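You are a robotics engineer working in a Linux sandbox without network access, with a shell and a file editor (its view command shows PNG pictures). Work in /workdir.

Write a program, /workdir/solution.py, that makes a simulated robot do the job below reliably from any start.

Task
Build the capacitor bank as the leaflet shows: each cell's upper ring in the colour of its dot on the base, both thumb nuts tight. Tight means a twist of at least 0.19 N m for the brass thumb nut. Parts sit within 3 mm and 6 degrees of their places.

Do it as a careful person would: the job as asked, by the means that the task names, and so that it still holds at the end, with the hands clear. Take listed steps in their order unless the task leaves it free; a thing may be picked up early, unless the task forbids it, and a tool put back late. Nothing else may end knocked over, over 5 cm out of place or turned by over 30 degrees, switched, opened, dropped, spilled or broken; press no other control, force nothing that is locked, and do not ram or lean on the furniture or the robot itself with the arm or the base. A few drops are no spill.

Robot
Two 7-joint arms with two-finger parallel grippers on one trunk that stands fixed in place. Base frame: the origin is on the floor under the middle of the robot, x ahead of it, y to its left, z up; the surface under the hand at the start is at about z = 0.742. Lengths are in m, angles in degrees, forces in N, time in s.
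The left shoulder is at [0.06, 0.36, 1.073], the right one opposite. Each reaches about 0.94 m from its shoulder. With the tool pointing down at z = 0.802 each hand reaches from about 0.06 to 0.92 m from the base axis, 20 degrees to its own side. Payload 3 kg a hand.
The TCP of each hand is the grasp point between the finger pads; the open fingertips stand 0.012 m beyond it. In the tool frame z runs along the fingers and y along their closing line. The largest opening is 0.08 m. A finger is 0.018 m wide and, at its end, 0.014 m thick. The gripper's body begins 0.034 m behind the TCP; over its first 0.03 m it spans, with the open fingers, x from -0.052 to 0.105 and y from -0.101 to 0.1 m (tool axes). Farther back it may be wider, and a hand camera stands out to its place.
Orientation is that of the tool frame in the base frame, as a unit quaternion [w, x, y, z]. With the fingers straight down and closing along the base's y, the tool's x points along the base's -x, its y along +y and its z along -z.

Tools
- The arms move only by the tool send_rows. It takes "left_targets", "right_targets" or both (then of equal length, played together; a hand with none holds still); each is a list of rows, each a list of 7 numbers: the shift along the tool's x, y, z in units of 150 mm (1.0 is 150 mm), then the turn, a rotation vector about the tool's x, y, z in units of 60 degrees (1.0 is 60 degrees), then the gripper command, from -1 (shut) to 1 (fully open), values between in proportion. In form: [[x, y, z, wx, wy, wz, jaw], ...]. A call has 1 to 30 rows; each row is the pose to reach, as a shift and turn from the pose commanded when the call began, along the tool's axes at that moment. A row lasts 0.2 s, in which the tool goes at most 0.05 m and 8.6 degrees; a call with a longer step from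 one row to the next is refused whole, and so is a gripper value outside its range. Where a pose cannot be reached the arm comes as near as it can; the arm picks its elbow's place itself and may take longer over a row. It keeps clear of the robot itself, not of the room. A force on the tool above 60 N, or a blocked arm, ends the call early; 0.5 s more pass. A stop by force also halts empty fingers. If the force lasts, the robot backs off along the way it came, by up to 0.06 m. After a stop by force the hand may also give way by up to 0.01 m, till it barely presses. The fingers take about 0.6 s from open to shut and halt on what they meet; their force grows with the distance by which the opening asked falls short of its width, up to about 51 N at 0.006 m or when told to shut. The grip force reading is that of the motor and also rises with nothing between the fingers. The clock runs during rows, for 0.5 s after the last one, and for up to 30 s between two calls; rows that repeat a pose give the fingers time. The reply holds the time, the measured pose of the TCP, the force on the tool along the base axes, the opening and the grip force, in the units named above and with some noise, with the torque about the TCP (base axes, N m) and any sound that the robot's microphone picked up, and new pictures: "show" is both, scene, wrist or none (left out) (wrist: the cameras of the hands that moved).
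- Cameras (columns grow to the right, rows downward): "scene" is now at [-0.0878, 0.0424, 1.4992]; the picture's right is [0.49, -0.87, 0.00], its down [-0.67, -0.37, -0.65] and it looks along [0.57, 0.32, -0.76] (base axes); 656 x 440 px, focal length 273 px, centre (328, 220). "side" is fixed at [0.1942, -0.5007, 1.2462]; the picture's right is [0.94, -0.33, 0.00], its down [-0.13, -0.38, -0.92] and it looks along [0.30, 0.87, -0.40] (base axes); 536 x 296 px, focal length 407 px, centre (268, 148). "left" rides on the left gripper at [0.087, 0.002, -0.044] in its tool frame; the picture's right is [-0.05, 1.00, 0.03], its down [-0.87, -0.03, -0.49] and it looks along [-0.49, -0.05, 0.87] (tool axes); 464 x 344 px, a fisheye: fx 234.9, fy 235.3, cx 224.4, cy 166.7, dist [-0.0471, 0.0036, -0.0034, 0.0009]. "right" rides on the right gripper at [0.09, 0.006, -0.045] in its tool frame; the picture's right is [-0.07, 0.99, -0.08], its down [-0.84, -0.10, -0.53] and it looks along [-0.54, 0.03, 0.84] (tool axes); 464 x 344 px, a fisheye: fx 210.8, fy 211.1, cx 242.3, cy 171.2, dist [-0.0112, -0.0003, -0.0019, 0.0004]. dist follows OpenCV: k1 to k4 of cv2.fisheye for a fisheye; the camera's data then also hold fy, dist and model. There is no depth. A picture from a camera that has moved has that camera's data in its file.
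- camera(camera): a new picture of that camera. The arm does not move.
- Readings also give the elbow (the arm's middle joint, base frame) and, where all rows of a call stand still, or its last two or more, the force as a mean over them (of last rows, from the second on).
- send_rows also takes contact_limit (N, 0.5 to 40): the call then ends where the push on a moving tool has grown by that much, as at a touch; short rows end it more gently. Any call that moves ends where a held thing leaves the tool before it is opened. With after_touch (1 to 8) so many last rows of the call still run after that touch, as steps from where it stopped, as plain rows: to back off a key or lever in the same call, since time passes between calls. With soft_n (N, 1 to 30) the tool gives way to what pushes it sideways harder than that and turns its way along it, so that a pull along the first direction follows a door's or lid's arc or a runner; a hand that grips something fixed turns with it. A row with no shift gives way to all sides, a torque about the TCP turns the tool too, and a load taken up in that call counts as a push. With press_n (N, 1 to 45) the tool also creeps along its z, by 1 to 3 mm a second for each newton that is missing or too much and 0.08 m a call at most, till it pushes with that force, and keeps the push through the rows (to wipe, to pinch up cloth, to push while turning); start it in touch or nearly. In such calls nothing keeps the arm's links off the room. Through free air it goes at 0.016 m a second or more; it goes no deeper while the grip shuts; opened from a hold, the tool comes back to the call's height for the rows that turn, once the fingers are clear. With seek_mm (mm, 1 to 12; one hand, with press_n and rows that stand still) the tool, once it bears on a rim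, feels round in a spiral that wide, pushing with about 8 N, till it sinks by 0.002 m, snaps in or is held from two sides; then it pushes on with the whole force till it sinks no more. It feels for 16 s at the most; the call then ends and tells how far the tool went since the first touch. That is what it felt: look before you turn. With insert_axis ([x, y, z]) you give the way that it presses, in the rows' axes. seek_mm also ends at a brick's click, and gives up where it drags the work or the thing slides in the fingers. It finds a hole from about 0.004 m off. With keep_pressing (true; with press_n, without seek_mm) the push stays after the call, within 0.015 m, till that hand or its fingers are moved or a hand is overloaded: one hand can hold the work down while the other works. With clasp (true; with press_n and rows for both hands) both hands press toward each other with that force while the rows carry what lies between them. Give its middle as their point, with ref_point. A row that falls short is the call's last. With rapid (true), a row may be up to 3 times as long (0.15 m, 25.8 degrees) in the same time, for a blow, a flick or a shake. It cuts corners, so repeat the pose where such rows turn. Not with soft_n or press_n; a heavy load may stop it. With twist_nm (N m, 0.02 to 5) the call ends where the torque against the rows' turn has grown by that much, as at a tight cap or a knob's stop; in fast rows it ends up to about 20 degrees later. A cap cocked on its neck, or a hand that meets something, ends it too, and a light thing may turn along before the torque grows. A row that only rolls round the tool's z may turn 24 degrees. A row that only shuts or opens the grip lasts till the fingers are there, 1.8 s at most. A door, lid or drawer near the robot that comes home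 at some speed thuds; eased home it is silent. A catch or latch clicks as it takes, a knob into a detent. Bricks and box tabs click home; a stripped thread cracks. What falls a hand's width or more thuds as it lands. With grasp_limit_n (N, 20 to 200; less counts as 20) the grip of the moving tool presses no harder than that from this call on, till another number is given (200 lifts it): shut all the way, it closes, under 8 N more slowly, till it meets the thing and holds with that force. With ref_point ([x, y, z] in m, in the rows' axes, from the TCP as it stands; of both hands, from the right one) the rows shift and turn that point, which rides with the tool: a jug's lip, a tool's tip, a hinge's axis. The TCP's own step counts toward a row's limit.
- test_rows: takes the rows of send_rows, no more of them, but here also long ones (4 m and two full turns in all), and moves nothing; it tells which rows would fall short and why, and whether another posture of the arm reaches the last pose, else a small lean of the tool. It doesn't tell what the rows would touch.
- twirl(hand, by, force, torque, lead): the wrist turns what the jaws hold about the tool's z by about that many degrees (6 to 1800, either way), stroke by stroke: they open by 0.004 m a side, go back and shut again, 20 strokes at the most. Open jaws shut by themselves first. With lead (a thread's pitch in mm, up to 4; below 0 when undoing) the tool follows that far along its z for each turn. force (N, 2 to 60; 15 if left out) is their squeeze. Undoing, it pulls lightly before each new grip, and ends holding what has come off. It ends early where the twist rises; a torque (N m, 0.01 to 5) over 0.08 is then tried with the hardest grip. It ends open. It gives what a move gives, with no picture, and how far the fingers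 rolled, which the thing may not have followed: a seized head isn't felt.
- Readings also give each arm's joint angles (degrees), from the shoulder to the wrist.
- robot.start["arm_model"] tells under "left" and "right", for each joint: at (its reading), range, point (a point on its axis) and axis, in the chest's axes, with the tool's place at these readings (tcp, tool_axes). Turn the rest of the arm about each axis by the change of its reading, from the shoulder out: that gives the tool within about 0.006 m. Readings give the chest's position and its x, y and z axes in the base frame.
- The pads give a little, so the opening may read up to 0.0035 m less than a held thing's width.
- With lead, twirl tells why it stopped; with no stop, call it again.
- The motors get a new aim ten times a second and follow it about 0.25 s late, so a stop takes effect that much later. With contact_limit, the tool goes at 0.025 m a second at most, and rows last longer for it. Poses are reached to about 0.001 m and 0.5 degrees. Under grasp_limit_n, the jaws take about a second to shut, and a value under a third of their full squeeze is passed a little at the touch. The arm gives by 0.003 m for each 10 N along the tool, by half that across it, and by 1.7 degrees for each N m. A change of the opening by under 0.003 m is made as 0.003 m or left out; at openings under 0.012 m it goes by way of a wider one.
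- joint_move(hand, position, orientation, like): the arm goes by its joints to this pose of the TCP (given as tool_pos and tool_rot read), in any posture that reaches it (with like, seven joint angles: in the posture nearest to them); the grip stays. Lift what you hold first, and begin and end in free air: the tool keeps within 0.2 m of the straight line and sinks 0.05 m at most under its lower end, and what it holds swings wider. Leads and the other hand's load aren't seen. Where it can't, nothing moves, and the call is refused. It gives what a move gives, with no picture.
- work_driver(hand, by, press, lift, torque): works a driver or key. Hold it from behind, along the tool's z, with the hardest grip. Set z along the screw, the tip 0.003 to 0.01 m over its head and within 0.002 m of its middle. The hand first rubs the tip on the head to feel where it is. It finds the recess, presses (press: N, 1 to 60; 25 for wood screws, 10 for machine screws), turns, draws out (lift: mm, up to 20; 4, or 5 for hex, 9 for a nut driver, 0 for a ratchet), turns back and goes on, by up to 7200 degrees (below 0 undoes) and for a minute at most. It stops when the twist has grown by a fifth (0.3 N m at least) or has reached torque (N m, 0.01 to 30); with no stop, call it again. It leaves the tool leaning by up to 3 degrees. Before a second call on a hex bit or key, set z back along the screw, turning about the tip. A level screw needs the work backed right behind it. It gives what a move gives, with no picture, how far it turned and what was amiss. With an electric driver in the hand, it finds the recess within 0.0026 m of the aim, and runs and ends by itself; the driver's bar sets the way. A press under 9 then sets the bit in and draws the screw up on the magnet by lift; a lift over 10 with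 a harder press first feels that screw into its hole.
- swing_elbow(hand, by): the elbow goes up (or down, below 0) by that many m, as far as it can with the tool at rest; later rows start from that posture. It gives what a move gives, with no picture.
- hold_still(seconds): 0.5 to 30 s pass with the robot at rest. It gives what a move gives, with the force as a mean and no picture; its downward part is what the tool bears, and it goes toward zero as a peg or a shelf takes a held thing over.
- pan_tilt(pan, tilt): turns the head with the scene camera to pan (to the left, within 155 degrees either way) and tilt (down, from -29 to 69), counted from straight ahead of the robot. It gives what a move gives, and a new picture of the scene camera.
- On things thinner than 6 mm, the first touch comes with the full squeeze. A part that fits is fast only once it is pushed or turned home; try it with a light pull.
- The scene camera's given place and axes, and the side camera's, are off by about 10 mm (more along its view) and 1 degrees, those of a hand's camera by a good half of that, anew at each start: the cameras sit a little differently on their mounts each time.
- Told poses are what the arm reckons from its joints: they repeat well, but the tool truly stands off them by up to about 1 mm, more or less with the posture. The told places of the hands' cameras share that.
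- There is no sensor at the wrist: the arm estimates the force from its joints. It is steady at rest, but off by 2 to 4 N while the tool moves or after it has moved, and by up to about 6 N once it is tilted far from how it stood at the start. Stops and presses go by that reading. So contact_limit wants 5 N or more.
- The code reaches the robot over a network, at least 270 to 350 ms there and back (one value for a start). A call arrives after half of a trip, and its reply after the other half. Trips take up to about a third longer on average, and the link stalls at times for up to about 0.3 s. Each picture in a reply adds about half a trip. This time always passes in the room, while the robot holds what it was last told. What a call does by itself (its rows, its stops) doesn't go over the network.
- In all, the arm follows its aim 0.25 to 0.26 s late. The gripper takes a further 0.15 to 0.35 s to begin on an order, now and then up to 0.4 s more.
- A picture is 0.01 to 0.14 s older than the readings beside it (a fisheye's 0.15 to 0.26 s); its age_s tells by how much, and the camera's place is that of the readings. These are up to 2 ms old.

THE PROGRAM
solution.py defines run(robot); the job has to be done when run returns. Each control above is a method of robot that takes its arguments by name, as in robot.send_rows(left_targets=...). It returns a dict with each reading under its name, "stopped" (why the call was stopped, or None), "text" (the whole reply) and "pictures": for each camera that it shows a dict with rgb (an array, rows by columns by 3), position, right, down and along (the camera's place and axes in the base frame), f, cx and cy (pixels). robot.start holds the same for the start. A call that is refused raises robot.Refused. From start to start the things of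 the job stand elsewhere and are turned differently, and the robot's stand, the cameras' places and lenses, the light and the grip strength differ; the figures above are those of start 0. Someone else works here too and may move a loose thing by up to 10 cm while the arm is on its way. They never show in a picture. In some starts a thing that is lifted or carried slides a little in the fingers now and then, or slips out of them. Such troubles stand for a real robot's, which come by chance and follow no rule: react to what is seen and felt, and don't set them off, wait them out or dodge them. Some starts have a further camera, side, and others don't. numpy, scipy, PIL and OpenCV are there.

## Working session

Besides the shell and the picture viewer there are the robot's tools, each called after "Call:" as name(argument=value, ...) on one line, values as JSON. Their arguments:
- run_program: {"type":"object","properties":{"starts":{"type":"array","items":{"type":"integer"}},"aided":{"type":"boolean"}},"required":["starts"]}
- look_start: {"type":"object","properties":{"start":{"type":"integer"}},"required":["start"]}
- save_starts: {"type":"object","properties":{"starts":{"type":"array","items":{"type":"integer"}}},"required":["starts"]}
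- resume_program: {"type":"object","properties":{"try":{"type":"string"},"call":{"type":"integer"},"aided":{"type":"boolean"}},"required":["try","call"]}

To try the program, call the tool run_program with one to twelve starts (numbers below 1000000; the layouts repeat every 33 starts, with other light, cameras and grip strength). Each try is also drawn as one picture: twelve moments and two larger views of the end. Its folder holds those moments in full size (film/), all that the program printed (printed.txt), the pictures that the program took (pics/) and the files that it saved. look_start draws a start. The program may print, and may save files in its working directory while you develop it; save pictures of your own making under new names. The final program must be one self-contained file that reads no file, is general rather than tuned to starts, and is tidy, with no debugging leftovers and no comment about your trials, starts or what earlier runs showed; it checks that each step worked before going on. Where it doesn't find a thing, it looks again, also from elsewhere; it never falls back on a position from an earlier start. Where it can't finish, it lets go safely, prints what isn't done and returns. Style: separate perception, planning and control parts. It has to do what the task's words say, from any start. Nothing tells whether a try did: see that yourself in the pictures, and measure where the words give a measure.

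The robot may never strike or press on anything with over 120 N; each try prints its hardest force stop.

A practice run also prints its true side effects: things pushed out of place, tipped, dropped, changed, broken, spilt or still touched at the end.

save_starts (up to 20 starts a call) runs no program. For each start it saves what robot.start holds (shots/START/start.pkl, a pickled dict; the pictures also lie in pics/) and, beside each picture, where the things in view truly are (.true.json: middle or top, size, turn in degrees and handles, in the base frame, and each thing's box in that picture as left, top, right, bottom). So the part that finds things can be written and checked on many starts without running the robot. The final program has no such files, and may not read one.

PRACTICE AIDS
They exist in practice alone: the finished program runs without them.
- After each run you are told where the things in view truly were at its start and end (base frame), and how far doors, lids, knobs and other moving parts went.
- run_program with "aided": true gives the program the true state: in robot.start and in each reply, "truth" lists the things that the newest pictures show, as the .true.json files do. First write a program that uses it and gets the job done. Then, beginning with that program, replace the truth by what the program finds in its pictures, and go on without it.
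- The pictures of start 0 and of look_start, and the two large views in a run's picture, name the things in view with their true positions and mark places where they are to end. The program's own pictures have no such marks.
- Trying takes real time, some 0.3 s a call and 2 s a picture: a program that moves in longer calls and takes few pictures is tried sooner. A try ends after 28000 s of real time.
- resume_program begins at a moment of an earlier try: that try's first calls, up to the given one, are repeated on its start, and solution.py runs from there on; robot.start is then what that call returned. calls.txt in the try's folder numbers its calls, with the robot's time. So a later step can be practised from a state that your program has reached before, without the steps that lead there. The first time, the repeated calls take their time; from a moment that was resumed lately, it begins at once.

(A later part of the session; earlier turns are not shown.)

```bash
cd /workdir && cat src/g_plan.py
```

```text
# ======================================================================================
# Planning: grips, transfers, outlooks and routes
# ======================================================================================

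GAPS = np.array([14, 10, 7, 4]) * MM  # how much wider than a part the fingers may open


@dataclass
class Grip:
    """A way to hold a part: the tool's pose in the part's frame. Only a final grip can build the part in."""
    tool: np.ndarray
    width: float
    cost: float
    final: bool = True


def grips_for(kind, shape, eye):
    mm, (long, wide, thick) = shape.unit, np.array(SIZES[kind]) * shape.unit

    def from_above(lowest, pitch, x=0.0, yaw=0):
        height = lowest + FINGERTIP * np.cos(np.radians(pitch)) + 9 * MM * abs(np.sin(np.radians(pitch)))
        return pose([x, 0, height], tool_rotation(yaw, pitch))

    if kind == "cell":
        grips = [Grip(pose(along * mm * Z, tool_rotation(0, pitch)) @ pose(-short * MM * Z), wide, 0.004 * abs(along) + 0.2 * short)
                 for pitch in range(-175, 180, 10) for along in (-26, -16, 0, 16, 26) for short in (2, 7)]
        grips += [Grip(pose(rotation=turn(Y, pitch)) @ pose(20 * mm * Z, TOOL_DOWN), wide, 0.3) for pitch in (0, 180)]
        grips += [Grip(pose(rotation=turn(X, side)) @ pose((9 * mm + FINGERTIP) * Z, TOOL_DOWN), CELL_BODY * mm + MM, 3, False) for side in (90, -90)]
    elif kind == "nut":
        grips = [Grip(from_above(-1.5 * mm, pitch), wide, abs(pitch) / 90, pitch == 0) for pitch in range(-50, 51, 10)]
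    elif kind not in PLATES:
        grips = [Grip(from_above(-4 * mm, pitch), 9.8 * mm, abs(pitch) / 90) for pitch in range(-64, 65, 8)]
    elif kind == "link":
        grips = [Grip(from_above(0.3 * MM - thick / 2, pitch), wide, abs(pitch) / 15) for pitch in range(-30, 31, 10)]
        grips += [Grip(from_above(0.3 * MM - thick / 2, pitch, yaw=90), long, 1.5, False) for pitch in range(-30, 46, 15)]
    else:
        grips = [Grip(from_above(1.5 * MM - thick / 2, pitch, x * MM), wide, abs(pitch) / 15 + abs(x) / 40)
                 for pitch in range(-30, 31, 10) for x in range(-42, 43, 7)]
    if kind == "frame":  # with a finger in each of the middle holes
        grips += [Grip(from_above(1.5 * MM - thick / 2, pitch, yaw=90), 10 * mm, 1 + abs(pitch) / 15) for pitch in (-10, 0, 10)]
    clear = clearance(shape.solids, np.array([grip.tool for grip in grips]), PALM) > 5 * MM
    if kind == "bar":  # one of its holes has to show, or a slide along it would go unseen
        hole = np.array([[SEATS[5] + x, 0, 4] for x in (-7, 10)]) * mm
        clear &= [eye.shows(carry(inverse(grip.tool), hole), wide).all() for grip in grips]
    return list(itertools.compress(grips, clear))


@dataclass
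class Stations:
    """For each grip, the best way for one arm to hold a part that is at some pose."""
    grips: list
    costs: np.ndarray
    tools: np.ndarray


@dataclass
class Transfer:
    """One arm takes a part and sets it down: into its slot or, with no slot, on the bench to be taken anew."""
    cost: float
    arm: "Arm"
    part: Part
    grip: Grip
    take: np.ndarray
    leave: np.ndarray
    slot: Slot = None
    tries: int = 0  # troubles since the part was taken
    spin: np.ndarray = None  # which way round the part goes into its slot

    def __lt__(self, other):
        return self.cost < other.cost

    def holds_as_planned(self):
        return is_near(inverse(self.arm.held), self.grip.tool, 4 * MM)


@dataclass
class Stroke:
    """How an arm turns a nut: by so many degrees, through tool poses that are given in the base's frame."""
    arm: "Arm"
    sweep: float
    tools: np.ndarray
    width: float


def finger_gaps(solids, tools, width):
    """How much wider than a part the fingers can open at each tool pose, with some room left round them."""
    gaps = np.zeros(len(tools))
    for gap in GAPS:
        if not gaps.all():
            gaps[gaps == 0] = gap * (clearance(solids, shifted(tools[gaps == 0], 3 * MM * Z), finger_balls(width + gap, gap / 4)) > 0)
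    return gaps


def way_out(tool):
    """The steepest direction in which open fingers slide off a part."""
    return unit(Z - tool[2, 1] * tool[:3, 1])


def squeeze_cost(room, least, plenty):
    return np.where(room < least, np.inf, (1 - ramp(room, least, plenty)) ** 2)


def slots_for(part, parts, slots):
    """The slots that a part may have: a cell leaves those alone that standing cells fit as they stand."""
    slots = [slot for slot in slots if slot.kind == part.kind]

    def spare(tilt):
        standing = [other for other in parts if other is not part and abs(angle_between(other.frame[:3, 2], Z) - tilt) < 30]
        return sum(slot.tilt == tilt for slot in slots) > len(standing)

    return [slot for slot in slots if part.kind != "cell" or spare(slot.tilt)] or slots


class Planner:
    """Chooses how the arms reach things, by trying out many poses of the tool."""

    def __init__(self, scene, arms):
        self.scene, self.arms = scene, arms
        self.failures = []  # tool poses that did not work
        self.random = np.random.default_rng(0)

    def obstacles(self, without=None):
        columns = [Solid(pose(arm.kinematics.shoulder - 0.2 * Z), (0.1, 0.1, 0.3), True) for arm in self.arms]
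        return self.scene.solids(without) + columns

    @lru_cache(maxsize=None)
    def grips(self, arm, kind):
        return grips_for(kind, self.scene.shapes[kind], arm.eye)

    def posture_costs(self, arm, tools, solids, least_room, seed=None):
        """How awkward each tool pose is for the arm (infinite: out of reach), and the joints for it."""
        joints, reached = arm.kinematics.solve(tools, seed)
        costs = (2 * squeeze_cost(arm.kinematics.spare(joints), -1, 18) + 0.3 * joints[:, 2] ** 2
                 + 3 * squeeze_cost(ball_clearance(solids, *arm.kinematics.link_balls(joints)), least_room, AMPLE))
        return np.where(reached, costs, np.inf), joints

    def pose_costs(self, arm, tools, width, gap, solids):
        """How awkward it is to come down to each tool pose, for a part of this width and the gap wished for."""
        tests = [lambda t: np.where(angle_between(t[:, :3, 2], -Z) < 66, (angle_between(t[:, :3, 2], -Z) / 50) ** 2, np.inf),
                 lambda t: np.where(arm.kinematics.shortfall(t) < 0, 0, np.inf),
                 lambda t: np.where(clearance(solids, shifted(t, 1.5 * MM * Z), finger_balls(width + GAPS[-1])) > 0.2 * MM, 0, np.inf),
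                 lambda t: 3 * squeeze_cost(clearance(solids, t, PALM), 1.5 * MM, 14 * MM),
                 lambda t: 4 * squeeze_cost(finger_gaps(solids, t, width), MM, gap),
                 lambda t: self.posture_costs(arm, t, solids, 3 * MM)[0],
                 lambda t: 0.3 * self.posture_costs(arm, shifted(t, 0.1 * Z), solids, 3 * MM)[0]]
        costs = np.zeros(len(tools))
        for test in tests:
            if np.isfinite(costs).any():
                costs[np.isfinite(costs)] += test(tools[np.isfinite(costs)])
        return costs + self.failure_costs(tools)

    def failure_costs(self, tools):
        """Keeps plans away from the tool poses that did not work."""
        marks = PALM[::200, :3]
        return sum(4 * ramp(length(carry(tools, marks) - carry(failed, marks), axis=-1).max(1), 0.08, 0.01) for failed in self.failures)

    def allows(self, plan, tool):
        """Whether the arm of a transfer can let go at another pose than planned."""
        return np.isfinite(self.pose_costs(plan.arm, tool[None], plan.grip.width, GAPS[2], self.obstacles(plan.part))[0])

    def stations(self, arm, grips, part, frame, taking):
        """Tries every grip in every way in which it fits the part at this pose, and a little askew for taking it."""
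        solids, spins = self.obstacles(part), pose(rotation=turn(Z, np.arange(0, 360, 180 if part.kind in PLATES else 10)))
        tools = frame @ spins @ np.array([grip.tool for grip in grips])[:, None]
        axis, skews = Z, np.zeros(1)
        if taking and part.kind == "cell" and abs(frame[2, 2]) < 0.5:
            skews = np.array([0, -14, 14, -27, 27])
        elif taking and part.kind in PLATES:
            axis, skews = frame[:3, 0], np.array([0, -4, 4, -9, 9])
        tools = np.concatenate([pose(tools[..., :3, 3], turn(axis, skew) @ tools[..., :3, :3]) for skew in skews], axis=1)
        costs = np.repeat(8 * (skews != 0) + 3 * abs(skews) / max(skews.max(), 1), len(spins)) + np.zeros((len(grips), 1))
        widths = np.array([grip.width for grip in grips])
        for width in np.unique(widths):
            chosen, gap = widths == width, GAPS[0 if taking else 2]
            costs[chosen] += self.pose_costs(arm, tools[chosen].reshape(-1, 4, 4), width, gap, solids).reshape(-1, costs.shape[1])
        if not taking:  # the dots show best from in front of the base
            costs += 0.2 * (1 + tools[..., :3, 0] @ self.scene.base[:3, 1])
        best = np.arange(len(grips)), costs.argmin(1)
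        return Stations(grips, costs[best], tools[best])

    def both_arms(self, part, frame, taking):
        return {arm: self.stations(arm, self.grips(arm, part.kind), part, frame, taking) for arm in self.arms}

    @staticmethod
    def cheapest(part, takes, leaves, slot):
        """The best transfer, given the arms' stations at its two ends."""
        options = []
        for arm, take in takes.items():
            costs = take.costs + leaves[arm].costs + [grip.cost if grip.final or not slot else np.inf for grip in take.grips]
            k = int(np.argmin(costs))
            options.append(Transfer(costs[k] + 0.4 * arm.parked, arm, part, take.grips[k], take.tools[k], leaves[arm].tools[k], slot))
        return min(options)

    def into_slots(self, part, takes, goals):
        return min(self.cheapest(part, takes, leaves, slot) for slot, leaves in goals.items())

    def transfer(self, wishes):
        """The best way of one of the parts into one of its slots, by way of a free spot on the bench if need be."""
        leaves, options = {}, []
        for part, slots in wishes.items():
            leaves.update({slot: self.both_arms(part, slot.pose(self.scene), False) for slot in slots if slot not in leaves})
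            takes, goals = self.both_arms(part, part.frame, True), {slot: leaves[slot] for slot in slots}
            options.append((min(stations.costs.min() for stations in takes.values()), part, takes, goals))
        best = min(self.into_slots(*option[1:]) for option in options)
        for least, part, takes, goals in sorted(options, key=first):
            for tried, spot in enumerate(self.free_spots(part) if best.cost > least + 7 else []):
                onward = self.into_slots(part, self.both_arms(part, spot, True), goals).cost + 2
                if onward + least < best.cost:
                    relay = self.cheapest(part, takes, self.both_arms(part, spot, False), None)
                    best = min(best, replace(relay, cost=relay.cost + onward))
                if best.cost < least + 7 + 0.5 * tried:
                    break
        return best

    def choose(self, slots):
        """The next transfer toward these slots.

        What lies loose on the bank goes first; then come lying cells, while there is room to tip them in.
        """
        scene, parts = self.scene, [part for kind in dict.fromkeys(slot.kind for slot in slots) for part in self.scene.loose(kind)]

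        def rank(part):
            return not scene.is_on_bank(part), abs(part.frame[2, 2]) > 0.5

        for _, group in itertools.groupby(sorted(parts, key=rank), rank):
            plan = self.transfer({part: slots_for(part, parts, slots) for part in group})
            if np.isfinite(plan.cost):
                return plan
        raise Trouble(f"no {slots[0].kind} can be brought into its place")

    def onward(self, plan, slots):
        """A new way for a part as it now lies in the fingers: into one of the slots, or else to a free spot."""
        arm, part, grips = plan.arm, plan.part, [replace(plan.grip, tool=inverse(plan.arm.held))]

        def way_to(frame, slot):
            takes = {arm: Stations(grips, np.zeros(1), plan.take[None])}
            return self.cheapest(part, takes, {arm: self.stations(arm, grips, part, frame, False)}, slot)

        planned = [] if plan.slot else [plan.leave @ inverse(plan.grip.tool)]
        for ways, most in (([way_to(slot.pose(self.scene), slot) for slot in slots if slot.kind == part.kind], np.inf), ([way_to(spot, None) for spot in planned], 4),
                           ((way_to(spot, None) for spot in self.free_spots(part)), np.inf)):
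            best = min(ways, default=None)
            if best and best.cost < most:
                return replace(best, tries=plan.tries)
        raise Trouble(f"there is no place to set the {part.kind} down")

    def free_spots(self, part):
        """Poses in which a part could rest for a while: on the mat, the roomiest and handiest first, or in the tray."""
        scene, (tilt, height) = self.scene, STANCES[part.kind][0]
        points = Area(scene.mat, (-0.3, 0.36), (-0.15, 0.15)).grid(0.01, [height * scene.unit]).reshape(-1, 3)
        yaws = {"cell": [90, 270, 60, 300, 120, 240, 0, 180], "link": [0, 45, 90, 135]}.get(part.kind, [0])
        frames = pose(points[:, None], scene.mat[:3, :3] @ turn(Z, yaws) @ turn(X, tilt)).reshape(-1, 4, 4)
        others = [solid for solid in scene.solids(part) if solid is not scene.fixtures["bench"]]
        spans = np.array([length(frames[:, :2, 3] - arm.kinematics.shoulder[:2], axis=1) for arm in self.arms])
        costs = (3 * squeeze_cost(clearance(others, frames, scene.shapes[part.kind].balls[::4]), 8 * MM, AMPLE)
                 + 10 * ((spans - 0.55) ** 2).sum(0) + 0.05 * np.tile(np.arange(len(yaws)), len(points)))
        for _ in range(12):
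            if np.isfinite(costs.min()):
                spot = frames[np.argmin(costs)]
                yield spot
                costs += 3 * (length(frames[:, :3, 3] - spot[:3, 3], axis=1) < 0.07) * (abs(frames - spot)[:, :3, :3].max((1, 2)) < 0.1)
        for place in scene.tray_places() if part.kind == "cell" else []:
            if all(length((other.frame - place)[:2, 3]) > 0.058 for other in scene.parts if other is not part):
                yield place

    def outlooks(self, arm, points, heights):
        """Free poses from which the camera sees all the points: their costs, the tool's poses and the joints."""
        count, middle, solids, draw = 4000, points.mean(0), self.obstacles(), self.random.uniform
        tools = pose(middle + draw([-0.22, -0.22, heights[0]], [0.22, 0.22, heights[1]], (count, 3)),
                     tool_rotation(heading(middle - arm.kinematics.shoulder) + draw(-110, 110, count), draw(-35, 35, count), draw(-25, 25, count)))
        tools = tools[arm.eye.shows(carry(inverse(tools), points), MAX_OPENING).all(1)]
        tools = tools[angle_between((tools @ arm.eye.mount)[:, None, :3, 3] - points, Z).max(1) < 57][:900]
        tools = tools[clearance(solids, tools, np.vstack([PALM, finger_balls(MAX_OPENING)])) > 0.025]
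        if not len(tools):
            return np.zeros(0), tools, np.zeros((0, 7))
        costs, joints = self.posture_costs(arm, tools, solids, 0.025)
        return costs[costs < 1.5], tools[costs < 1.5], joints[costs < 1.5]

    def views_of(self, arm, point, reach, height, count):
        """Up to so many stops (tool pose, joints) from which the camera sees a point from different sides."""
        costs, tools, joints = self.outlooks(arm, point + reach * np.array([X, Y, -X, -Y]), (height - 0.02, height + 0.02))
        sides, stops, now = (tools @ arm.eye.mount)[:, :3, 3] - point, [], arm.joints
        costs = costs + (angle_between(sides, Z) / 35) ** 2
        for _ in range(min(count, len(tools))):
            k = np.argmin(costs + 0.4 * abs(joints - now).max(1))
            stops.append((tools[k], joints[k]))
            costs, now = costs + 4 * ramp(angle_between(sides, sides[k]), 42, 0), joints[k]
        return stops

    def calibration_stops(self, arm, count):
        sized = resized(self.scene.base, self.scene.scale)
        dots = np.vstack([carry(sized, DOTS[::5] * MM) + 0.018 * side for side in (X, Y, -X, -Y)] + [carry(sized, DOTS * MM)])
        _, tools, joints = self.outlooks(arm, dots, (0.14, 0.28))
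        chosen = most_telling(arm.eye, tools, sized, count) if len(tools) else []
        return [(tools[k], joints[k]) for k in sorted(chosen, key=lambda k: joints[k, 6])]

    def standoff(self, arm, tool, body, without):
        """A stop over a tool pose, where the hand and its load are above the work and well clear of everything."""
        lowest = (carry(tool, body[:, :3])[:, 2] - body[:, 3]).min()
        level = self.scene.base[2, 3] + ROD_HEIGHT * self.scene.unit + 0.03
        offsets = lattice(*[[0, -0.03, 0.03, -0.06, 0.06]] * 2, [0, 0.04, 0.08]).reshape(-1, 3)
        tools, solids = shifted(tool, offsets + max(level - lowest, 0) * Z), self.obstacles(without)
        costs, joints = self.posture_costs(arm, tools, solids, 0)
        costs += 15 * length(offsets, axis=1) + 20 * (1 - ramp(clearance(solids, tools, body), 0, 0.025))
        if not np.isfinite(costs.min()):
            raise Trouble("there is no room for the arm")
        return tools[np.argmin(costs)], joints[np.argmin(costs)]

    def route(self, arm, stop, body, without):
        """Stops (tool pose, joints) between which the joints can swing straight, ending at the given one."""
        kinematics, solids = arm.kinematics, self.obstacles(without)

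        def room(start, end):
            path = np.linspace(start, end, 3 + int(np.degrees(abs(end - start).max()) / 4))
            return np.minimum(clearance(solids, kinematics.forward(path)[0], body), ball_clearance(solids, *kinematics.link_balls(path)))

        direct = room(arm.joints, stop[1])
        needed = min(0.018, direct[0] - 2 * MM, direct[-1] - 2 * MM)
        if direct.min() >= needed:
            return [stop]
        seeds = arm.joints + self.random.uniform(0, 1, (100, 1)) * (stop[1] - arm.joints)
        offsets = self.random.uniform([-1, -1, 0], [1, 1, 1], (100, 3)) * np.linspace(0.04, 0.25, 100)[:, None]
        tools = shifted(kinematics.forward(seeds)[0], offsets)
        joints, reached = kinematics.solve(tools, seeds)
        early, late = [], []
        for via in zip(tools[reached], joints[reached]):
            there, onward = (room(end, via[1]).min() >= needed for end in (arm.joints, stop[1]))
            if there and onward:
                return [via, stop]
            early, late = early + [via] * int(there), late + [via] * int(onward)
        for one, other in itertools.product(early[:15], late[:15]):
            if room(one[1], other[1]).min() >= needed:
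                return [one, other, stop]
        raise Trouble("there is no clear way for the arm")

    def stroke(self, slot):
        """The best way to turn the nut of a slot, with the fingers clear of the post and the elbow clear of the room."""
        solids, seat, options = self.obstacles(slot.part), slot.seat(self.scene), []
        for arm, sweep in itertools.product(self.arms, (120, 90, 60)):
            grip = min(self.grips(arm, "nut"), key=lambda grip: grip.cost)
            tools = np.array([seat @ pose(rotation=turn(Z, np.arange(0, 360, 10) + yaw)) @ grip.tool
                              for yaw in np.linspace(sweep / 2, -sweep / 2, 7)])
            costs, joints = self.posture_costs(arm, tools[3], solids, 3 * MM)
            costs += 240 / sweep + 0.4 * arm.parked + self.failure_costs(tools[3])
            for row in tools:
                costs += 0.3 * self.posture_costs(arm, row, solids, 8 * MM, joints)[0]
                costs += squeeze_cost(clearance(solids, row, np.vstack([PALM, finger_balls(grip.width + GAPS[2])])), 0, 4 * MM)
            options.append((costs.min(), Stroke(arm, sweep, inverse(self.scene.base) @ tools[:, np.argmin(costs)], grip.width)))
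        cost, stroke = min(options, key=first)
        if not np.isfinite(cost):
            raise Trouble(f"there is no room to turn the {slot.name}")
        return stroke

    def parking(self, arm):
        """A stop high in front of the arm's own shoulder, out of the other arm's way."""
        ahead = heading(self.scene.mat[:3, 1]) - 5 if arm.side == "left" else -25
        tool = pose(arm.kinematics.shoulder + turn(Z, ahead) @ [0.32, 0, 0.3], tool_rotation(ahead + 80 * (arm.side == "left")))
        return tool, arm.kinematics.solve(tool[None])[0][0]
```

```bash
cd /workdir && cat src/a_head.py src/f_aleaflet.py src/f_kin.py src/h_arm.py
```

```text
"""Builds the capacitor bank of the leaflet with a two-armed robot.

Parts of this file: geometry and the kit's shapes, perception (hand cameras), planning (reach,
clearance, grasps), control (one arm's moves) and the job (the leaflet's steps, each one checked).
Lengths are in m and angles in degrees, except for joint vectors, which are in radians.
"""
import itertools
from dataclasses import dataclass, field, replace
from functools import cached_property, lru_cache
from operator import itemgetter

import cv2
import numpy as np
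from scipy import fft, ndimage
from scipy.optimize import least_squares
from scipy.spatial.transform import Rotation

# ======================================================================================
# Geometry
# ======================================================================================

MM = 0.001
X, Y, Z = np.eye(3)
TOOL_DOWN = np.diag([-1.0, 1.0, -1.0])
inverse = np.linalg.inv
length = np.linalg.norm
first = itemgetter(0)


class Trouble(Exception):
    """A step did not work out."""


def unit(v):
    return v / (length(v, axis=-1, keepdims=True) + 1e-12)


def turn(axis, degrees):
    return Rotation.from_rotvec(np.radians(degrees)[..., None] * np.asarray(axis, float)).as_matrix()


def pose(position=(0, 0, 0), rotation=np.eye(3)):
    """A pose as a 4 x 4 matrix, or a stack of them."""
    result = np.zeros(np.broadcast_shapes(np.shape(position)[:-1], np.shape(rotation)[:-2]) + (4, 4))
    result[..., :3, :3], result[..., :3, 3], result[..., 3, 3] = rotation, position, 1
    return result


def shifted(frame, offset):
    return pose(offset) @ frame


def carry(frame, points):
    """Points given in a frame (or in each of a stack of frames), in that frame's parent."""
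    points = np.asarray(points, float)
    if frame.ndim == 2:
        return points @ frame[:3, :3].T + frame[:3, 3]
    return points @ frame[:, :3, :3].transpose(0, 2, 1) + frame[:, None, :3, 3]


def heading(v):
    return np.degrees(np.arctan2(v[1], v[0]))


def angle_between(a, b):
    return np.degrees(np.arccos(np.clip(np.sum(unit(a) * unit(b), axis=-1), -1, 1)))


def rotation_vector(rotation):
    return Rotation.from_matrix(rotation).as_rotvec(degrees=True)


def blend(a, b, share):
    """The pose that lies a share of the straight way from a to b."""
    swing = turn(rotation_vector(b[:3, :3] @ a[:3, :3].T), share)
    return pose(a[:3, 3] + share * (b[:3, 3] - a[:3, 3]), swing @ a[:3, :3])


def apart(a, b):
    """How far two poses differ, up to a hand's width from their origins."""
    return length(carry(a, 0.05 * np.eye(3)) - carry(b, 0.05 * np.eye(3)), axis=1).max()


def is_near(a, b, within):
    return apart(a, b) < within


def tool_rotation(yaw, pitch=0.0, roll=0.0):
    """Fingers down, the camera facing along yaw; pitch swings the fingers that way too."""
    return turn(Z, yaw) @ turn(Y, -pitch) @ turn(X, roll) @ TOOL_DOWN


def lattice(*axes):
    return np.stack(np.meshgrid(*axes, indexing="ij"), axis=-1)


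# ======================================================================================
# Planning: the leaflet
# ======================================================================================

@dataclass(eq=False)
class Slot:
    """A part's place in the bank (mm, in the base's frame)."""
    name: str
    kind: str
    x: float
    z: float
    ledges: tuple  # how far over its place the part meets things that it may catch on, from the top down
    guides: dict = field(default_factory=dict)  # the slots whose parts it has to fit, and how closely it follows each
    tilt: float = 0
    part: Part = None

    def pose(self, scene):
        return scene.base @ pose(np.array([self.x, 0, self.z]) * scene.unit, turn(X, self.tilt))

    def seat(self, scene):
        """Where a nut is once it has been turned down."""
        return shifted(self.pose(scene), -NUT_RUN * scene.unit * Z)

    def aim(self, scene):
        """Its pose, moved to suit where its guides really are."""
        shift, skew = np.zeros(3), 0.0
        for guide, share in self.guides.items():
            local, lever = inverse(scene.base) @ guide.part.frame, (self.x - guide.x) * scene.unit
            shift += share * np.array([local[0, 3] - guide.x * scene.unit, local[1, 3], 0])
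            if guide.kind in PLATES:
                shift += share * lever * local[1, 0] / local[0, 0] * Y
            elif lever:
                skew -= share * np.degrees(local[1, 3] / lever)
        return shifted(self.pose(scene), scene.base[:3, :3] @ shift) @ pose(rotation=turn(Z, skew))

    def miss(self, scene, frame):
        """How far a pose is from the slot: across, in height at its worse end, and in degrees."""
        local = inverse(self.pose(scene)) @ frame
        skew = 90 - abs(90 - angle_between(local[:3, 0], X)) if self.kind in PLATES else 0
        height = frame[2, 3] - self.pose(scene)[2, 3] + length(frame[2, :2] * SIZES[self.kind][:2]) * scene.unit / 2
        return length(local[:2, 3]), height, max(skew, angle_between(local[:3, 2], Z))

    def fits(self, scene, part, leeway=1):
        return part.kind == self.kind and (np.abs(self.miss(scene, part.frame)) / leeway < [2.7 * MM, 2.4 * MM, 5]).all()


def leaflet_steps():
    """The leaflet's steps in their order; within a step the order is free."""
    low_links = [Slot(f"lower link {k + 1}", "link", x, 3, (POCKET_HEIGHT,)) for k, x in enumerate(POCKETS)]
    frame = Slot("cell frame", "frame", 0, SPACER_HEIGHT + 4.5, (ROD_HEIGHT - SPACER_HEIGHT,))
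    cells = [Slot(f"cell {k + 1}", "cell", x, 40, (17, 5), {frame: 0.6}, 180 * (k % 2)) for k, x in enumerate(SEATS)]
    top_links = [Slot(f"upper link {k + 1}", "link", PITCH * (2 * k - 1), 77, (5,), dict.fromkeys(cells[2 * k + 1:2 * k + 3], 0.4))
                 for k in range(2)]
    posts = [Slot(kind, kind, cell.x, 85, (5,), {cell: 0.6}) for kind, cell in (("red post", cells[0]), ("black post", cells[5]))]
    bar = Slot("clamp bar", "bar", 0, 84, (ROD_HEIGHT - 80,), dict.fromkeys(posts, 0.15))
    nuts = [Slot(f"{end} thumb nut", "nut", x, 94.5 + NUT_RUN, (ROD_HEIGHT - 88 - NUT_RUN,)) for end, x in zip(("left", "right"), RODS)]
    return [low_links, [frame], cells, top_links, posts, [bar], nuts]


# ======================================================================================
# Planning: reach and clearance
# ======================================================================================

class Kinematics:
    """One arm's joints. All methods take stacks of joint vectors or poses."""

    def __init__(self, model, chest):
        self.rest = np.radians(model["at"])
        self.low, self.high = np.radians(np.array(model["range"]) + [2, -2]).T
        self.low[3] = np.radians(28)  # the stretched elbow
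        self.points, self.axes = np.array(model["point"]) + chest, unit(np.array(model["axis"]))
        self.tool = pose(np.array(model["tcp"]) + chest, Rotation.from_matrix(np.array(model["tool_axes"]).T).as_matrix())
        self.shoulder, self.sense = self.points[0], np.sign(self.axes[0, 2])
        self.wrist = carry(inverse(self.tool), self.points[5])
        self.span = length(self.forward(self.low[None])[1][0, 5] - self.shoulder)

    def forward(self, joints):
        """The tool's poses, and a point and the direction of each joint's axis."""
        frames, points, axes = np.tile(np.eye(4), (len(joints), 1, 1)), [], []
        for point, axis, change in zip(self.points, self.axes, (joints - self.rest).T[:, :, None, None]):
            points.append(frames[:, :3, :3] @ point + frames[:, :3, 3])
            axes.append(frames[:, :3, :3] @ axis)
            cross = np.cross(np.eye(3), axis)
            frames[:, :3, :3] = frames[:, :3, :3] @ (np.eye(3) + np.sin(change) * cross + (1 - np.cos(change)) * (cross @ cross))
            frames[:, :3, 3] = points[-1] - frames[:, :3, :3] @ point
        return frames @ self.tool, np.stack(points, 1), np.stack(axes, 1)

    def plain_posture(self, tools):
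        """Elbow up, the arm pointing at the tool and the wrist turned to suit it."""
        bearing = np.arctan2(*(tools[:, :2, 3] - self.shoulder[:2]).T[::-1])
        upright = tools[:, :3, :3] @ TOOL_DOWN
        yaw = np.arctan2(upright[:, 1, 0] - upright[:, 0, 1], upright[:, 0, 0] + upright[:, 1, 1])
        middle = (self.low[6] + self.high[6]) / 2
        joints = np.tile(np.radians([0, 30, 0, 110, 0, 40, 0]), (len(tools), 1))
        joints[:, 0] = self.sense * bearing
        joints[:, 6] = (self.sense * (bearing - yaw) - middle + np.pi) % (2 * np.pi) - np.pi + middle
        return joints

    def shortfall(self, tools):
        """By how much the stretched arm is too short for each tool pose, however the wrist is turned."""
        shoulder = carry(inverse(tools), [self.shoulder])[:, 0]
        return np.hypot(length(shoulder[:, :2], axis=1) - length(self.wrist[:2]), shoulder[:, 2] - self.wrist[2]) - self.span

    def solve(self, tools, seed=None, rounds=60):
        """Joint vectors for the tool poses, and which of them reach their pose."""
        joints = self.plain_posture(tools) if seed is None else np.broadcast_to(seed, (len(tools), 7))
        joints, within = np.clip(joints, self.low, self.high), self.shortfall(tools) < 0
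        busy = np.flatnonzero(within)
        for _ in range(rounds):
            if not len(busy):
                break
            now, points, axes = self.forward(joints[busy])
            swing = Rotation.from_matrix(tools[busy, :3, :3] @ now[:, :3, :3].transpose(0, 2, 1)).as_rotvec()
            error = np.c_[tools[busy, :3, 3] - now[:, :3, 3], 0.3 * swing]
            slopes = np.concatenate([np.cross(axes, now[:, None, :3, 3] - points), 0.3 * axes], axis=2)
            room = np.minimum(joints[busy] - self.low, self.high - joints[busy])
            eased = slopes * np.clip(room / 0.35, 0.05, 1)[..., None]
            step = (eased @ np.linalg.solve(slopes.transpose(0, 2, 1) @ eased + 1e-5 * np.eye(6), error[..., None]))[..., 0]
            step /= np.maximum(1, np.abs(step).max(1, keepdims=True) / 0.25)
            joints[busy] = np.clip(joints[busy] + step, self.low, self.high)
            busy = busy[length(error, axis=1) > 0.2 * MM]
        return joints, within & ~np.isin(np.arange(len(tools)), busy)

    def spare(self, joints):
        """Degrees left to the nearest joint limit."""
        return np.degrees(np.minimum(joints - self.low, self.high - joints).min(-1))

    def link_balls(self, joints):
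        """The arm from elbow to wrist as balls: their centres for each joint vector, and radii."""
        tools, points, axes = self.forward(joints)
        elbow, wrist, head, along = points[:, 3], points[:, 5], points[:, 6], tools[:, :3, 2]
        head = head + along * np.sum((wrist - head) * along, axis=1, keepdims=True)
        forearm = wrist + axes[:, 4] * np.sum((elbow - wrist) * axes[:, 4], axis=1, keepdims=True)
        bulge = 0.075 * self.sense * axes[:, 5]
        balls = [(head - 0.035 * along, 0.05), (head, 0.05), (wrist, 0.058), (wrist + bulge / 2, 0.058),
                 (elbow + 0.05 * axes[:, 3], 0.07), (elbow - 0.05 * axes[:, 3], 0.07), (points[:, 2], 0.07)]
        balls += [(wrist + share * (forearm - wrist), 0.062) for share in (0.55, 0.7, 0.85)]
        balls += [(wrist + share * (forearm - wrist) + (1 - share) * bulge, 0.055) for share in (0, 0.14, 0.28, 0.42)]
        return np.stack([centre for centre, _ in balls], 1), np.array([radius for _, radius in balls])


AMPLE = 0.04


def ball_clearance(solids, centres, radii):
    """For each set of balls, its least distance to the solids, capped at AMPLE."""
    least = np.full(len(centres), AMPLE)
    for solid in solids:
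        least = np.minimum(least, (solid.distance(centres) - radii).min(1))
    return least


def clearance(solids, frames, balls):
    """The least distance to the solids of a body made of balls, at each of a stack of poses."""
    least = np.full(len(frames), AMPLE)
    _, groups = np.unique(np.floor(balls[:, :3] / 0.04), axis=0, return_inverse=True)
    clusters = [balls[groups.ravel() == k] for k in range(groups.max() + 1)]
    middles = np.array([cluster[:, :3].mean(0) for cluster in clusters])
    radii = np.array([(length(c[:, :3] - m, axis=1) + c[:, 3]).max() for c, m in zip(clusters, middles)])
    middles = carry(frames, middles)
    for solid in solids:
        bounds = solid.distance(middles) - radii
        for k in np.flatnonzero((bounds < least[:, None]).any(0)):
            near = np.flatnonzero((bounds[:, k] < least) & (least > -5 * MM))
            if len(near):
                exact = solid.distance(carry(frames[near], clusters[k][:, :3])) - clusters[k][:, 3]
                least[near] = np.minimum(least[near], exact.min(1))
    return least


# ======================================================================================
# Control
# ======================================================================================

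class Arm:
    """One arm with its gripper and its camera."""

    def __init__(self, robot, side):
        self.robot, self.side = robot, side
        self.note(robot.start)
        self.kinematics = Kinematics(robot.start["arm_model"][side], np.array(robot.start["chest position"]))
        self.eye = Eye(robot.start["pictures"][side], self.tool)
        self.asked, self.asked_opening, self.parked = self.tool, MAX_OPENING, False
        self.load, self.held, self.slack = None, None, 0.0  # the part in the fingers, its pose there, how askew it was taken

    def note(self, reply):
        def reading(name):
            return np.array(reply[f"{self.side}_{name}"], float)

        self.tool = pose(reading("tool_pos"), Rotation.from_quat(np.roll(reading("tool_rot"), -1)).as_matrix())
        self.joints, self.force, self.twist = np.radians(reading("joint angles")), reading("force"), reading("moment")[2]
        self.opening, self.stopped = float(reading("grip_width")), reply.get("stopped")
        return reply

    def call(self, control, **arguments):
        try:
            return self.note(getattr(self.robot, control)(**arguments))
        except self.robot.Refused as refusal:
            raise Trouble(f"{control} was refused: {refusal}") from refusal

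    def follow(self, poses, opening=None, **options):
        """Runs through tool poses, one a row, with one opening or one for each. Tells whether it got to the end."""
        openings = np.minimum(self.asked_opening if opening is None else opening, np.full(len(poses), MAX_OPENING))
        self.asked_opening = openings[-1]
        for start in range(0, len(poses), 30):
            path = np.array([self.asked, *poses[start:start + 30]])
            steps, jaws = inverse(self.asked) @ path[1:], 2 * openings[start:start + 30] / MAX_OPENING - 1
            rows = np.c_[steps[:, :3, 3] / 0.15, rotation_vector(steps[:, :3, :3]) / 60, jaws]
            self.call("send_rows", **{f"{self.side}_targets": rows.tolist()}, **options)
            if self.stopped:
                passed = [blend(a, b, share) for a, b in zip(path, path[1:]) for share in np.linspace(0, 1, 40)]
                self.assume(min(passed, key=lambda frame: apart(frame, self.tool)), "row's line" in self.stopped)
                return False
            self.assume(path[-1], self.is_at(path[-1], (1.6 + 0.15 * length(self.force)) * MM))
        return True

    def assume(self, asked, holds):
        """Rows count from the pose last asked for, unless the robot has given that up for the measured one."""
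        self.asked = asked if holds else self.tool

    def line(self, *corners, stride=0.035, opening=None, **options):
        """Goes straight from corner to corner, by one stride a row at most."""
        poses, start = [], self.asked
        for corner, most in zip(corners, np.broadcast_to(stride, len(corners))):
            step = inverse(start) @ corner
            count = 1 + int(max(length(step[:3, 3]) / most, length(rotation_vector(step[:3, :3])) / 6))
            poses, start = poses + [blend(start, corner, (k + 1) / count) for k in range(count)], corner
        return self.follow(poses + poses[-1:], opening, **options)

    def feel(self, *corners, stride=0.01, limit=10):
        """Goes slowly and stops at a touch. Tells whether it got to the end untouched."""
        return self.line(*corners, stride=stride, contact_limit=limit)

    def seek(self):
        """Bears down on the load and feels round in a spiral till it sinks."""
        self.follow([self.asked] * 3, press_n=8, seek_mm=4, insert_axis=(-self.asked[2, :3]).tolist())
        self.asked = self.tool

    def swing(self, tool, joints):
        """Goes to a tool pose by the joints. Tells whether it got there."""
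        try:
            self.call("joint_move", hand=self.side, position=tool[:3, 3].tolist(), like=np.degrees(joints).tolist(),
                      orientation=np.roll(Rotation.from_matrix(tool[:3, :3]).as_quat(), 1).tolist())
            self.assume(tool, self.is_at(tool, 2 * MM))
        except Trouble:
            path = np.linspace(self.joints, joints, 3 + int(np.degrees(abs(joints - self.joints).max()) / 5))
            self.line(*self.kinematics.forward(path[1:-1])[0], tool)
        return not self.stopped and self.is_at(tool, 0.01)

    def dropped(self):
        """Whether the fingers have shut on nothing."""
        return self.opening < 3 * MM

    def is_at(self, tool, within):
        return is_near(self.tool, tool, within)

    def set_fingers(self, opening):
        self.follow([self.asked] * 3, opening)

    def look(self):
        view = View(self.robot.camera(camera=self.side)["pictures"][self.side], self.eye, self.opening)
        self.tool = view.tool
        return view
```

```bash
cd /workdir && cat src/i_move.py
```

```text
class Mover:
    """Moves the arms about without touching anything. One arm works at a time, while the other is parked."""

    def __init__(self, planner):
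        self.planner, self.scene, self.arms = planner, planner.scene, planner.arms

    def other(self, arm):
        return self.arms[arm is self.arms[0]]

    def body(self, arm):
        """The hand with its load, as balls in the tool's frame."""
        load = [moved_balls(arm.held, self.scene.shapes[arm.load.kind].balls)] if arm.load else []
        return np.vstack([PALM, finger_balls(arm.opening)] + load)

    def travel(self, arm, stop):
        for tool, joints in self.planner.route(arm, stop, self.body(arm), arm.load):
            arm.parked = False
            if not arm.swing(tool, joints):
                raise Trouble(f"the {arm.side} arm stopped on its way: {arm.stopped}")

    def park(self, arm):
        if not arm.parked:
            self.travel(arm, self.planner.parking(arm))
            arm.parked = True

    def go(self, arm, stop):
        self.park(self.other(arm))
        self.travel(arm, stop)

    def go_over(self, arm, tool):
        self.go(arm, self.planner.standoff(arm, tool, self.body(arm), arm.load))

    @staticmethod
    def descend(arm, tool):
        """From a standoff across to over a pose, and warily down to it."""
        arm.feel(shifted(tool, (arm.asked - tool)[2, 3] * Z), tool)
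        if arm.stopped and not arm.dropped():
            arm.feel(tool, stride=5 * MM)
        if arm.stopped or not arm.is_at(tool, 4 * MM):
            raise Trouble(f"the {arm.side} hand did not get down: {arm.stopped}")

    def ascend(self, arm):
        """Up off a part or with it, and across to a standoff."""
        clear = shifted(arm.asked, 0.025 * (Z if arm.load else way_out(arm.tool)))
        tool, _ = self.planner.standoff(arm, clear, self.body(arm), arm.load)
        arm.line(clear, shifted(clear, (tool - clear)[2, 3] * Z), tool, stride=[0.008, 0.025, 0.025])


# ======================================================================================
# The job: looking round
# ======================================================================================

ROUGH_BASE_TOP = 0.756
SURVEY_PLACES = ([(-0.05, -0.12), (-0.3, -0.12), (-0.32, 0.05), (-0.3, 0.2), (-0.05, 0.1)],
                 [(0.15, -0.12), (0.36, -0.12), (0.36, 0.04), (0.34, 0.19), (0.15, 0.1)])


class Lookout:
    """Takes the hand cameras to where they see what has to be known."""

    def __init__(self, mover):
        self.mover, self.planner, self.scene, self.arms = mover, mover.planner, mover.scene, mover.arms

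    def look_round(self, arm, stops):
        views = []
        for stop in stops:
            try:
                self.mover.go(arm, stop)
            except Trouble as trouble:
                print(f"left out a view: {trouble}")
                continue
            arm.follow([arm.asked] * (1 if arm.asked_opening == MAX_OPENING else 4), MAX_OPENING)
            views.append(arm.look())
        return views

    def find_the_base(self, middle):
        """Looks from high up round a rough guess."""
        left, right = self.arms
        right.parked = right.swing(*self.planner.parking(right))
        for x, y, z, pitch in ((0.03, 0, 0.3, -5), (0.03, 0, 0.3, 15), (-0.03, -0.08, 0.32, 0), (-0.03, 0.06, 0.32, 0), (-0.06, 0, 0.22, 20)):
            reach = middle + [x, y, z] - left.kinematics.shoulder
            tool = pose(left.kinematics.shoulder + reach * min(1, 0.68 / length(reach)), tool_rotation(heading(reach) / 2, pitch))
            if left.swing(tool, left.kinematics.solve(tool[None])[0][0]) and left.follow([tool]):
                found = find_base(left.look(), middle, 0.4)
                if found:
                    return found
        raise Trouble("the base was not found")

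    def calibrate(self, arm, base_known):
        views = []
        for count in (8, 5, 5):
            views += self.look_round(arm, self.planner.calibration_stops(arm, count))
            found = calibrate(arm.eye, views, self.scene.base, self.scene.scale, base_known)
            if found:
                return found
        raise Trouble(f"the {arm.side} camera could not be calibrated")

    def overview(self, arm, places):
        stops = (stop for x, y in places for stop in self.planner.views_of(arm, carry(self.scene.mat, [x, y, 0]), 0.09, 0.28, 1))
        return self.look_round(arm, stops)

    def survey(self):
        """Calibrates each hand's camera on the base's dots, and looks over that hand's half of the bench."""
        scene, (left, right) = self.scene, self.arms
        scene.begin(*self.find_the_base(scene.base[:3, 3]))
        scene.begin(*self.calibrate(left, False))
        views = self.overview(left, SURVEY_PLACES[0])
        self.calibrate(right, True)
        furnished = False
        for arm, places in itertools.islice(itertools.cycle(zip(self.arms, SURVEY_PLACES)), 1, 5):
            views += self.overview(arm, places)
            furnished, scene.parts = furnished or scene.find_fixtures(views), []
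            scene.find_missing(views, scene.area)
            if furnished and not scene.missing():
                break
        scene.add_board()

    def free_arm(self, point):
        return min(self.arms, key=lambda arm: (bool(arm.load), length((point - arm.kinematics.shoulder)[:2]) + 0.15 * arm.parked))

    def review(self, point):
        """Looks anew at what lies round a point, from several sides."""
        arm, point = self.free_arm(point), np.r_[point[:2], self.scene.bench]
        views = self.look_round(arm, self.planner.views_of(arm, point, 0.12, 0.25, 4))
        if len(views) > 1:
            self.scene.review(views, self.scene.around(point, 0.22), [arm.load for arm in self.arms])

    def search(self, slots):
        """Looks over the bench till there is a part for one of these slots."""
        for x, y in itertools.chain(*SURVEY_PLACES * 2):
            if any(self.scene.loose(slot.kind) for slot in slots):
                return
            self.review(carry(self.scene.mat, [x, y, 0]))
        raise Trouble(f"no {slots[0].kind} is to be found")

    def inspect(self, slot, part):
        """Measures from two sides how a part sits, and counts it as built in if it sits right."""
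        scene, reach = self.scene, max(SIZES[part.kind][0] * self.scene.unit / 2, 0.06)
        point = np.r_[part.frame[:2, 3], scene.base[2, 3] + 0.04]
        arm = min(self.arms, key=lambda arm: (bool(arm.load), arm.parked))
        views = scene.see_bank(self.look_round(arm, self.planner.views_of(arm, point, reach, 0.13, 2)))
        seen = scene.see_placed(part, slot.pose(scene), views) if views else None
        if seen is None:
            raise Trouble(f"the {slot.name} is not to be seen in its place")
        part.frame = seen
        trace("note", slot.name, np.array(slot.miss(scene, seen)) * [1e3, 1e3, 1], (inverse(slot.pose(scene)) @ seen)[:3, 3] * 1e3)
        if not slot.fits(scene, part):
            raise Trouble(f"the {slot.name} does not sit right")
        slot.part, part.built_in = part, True
```

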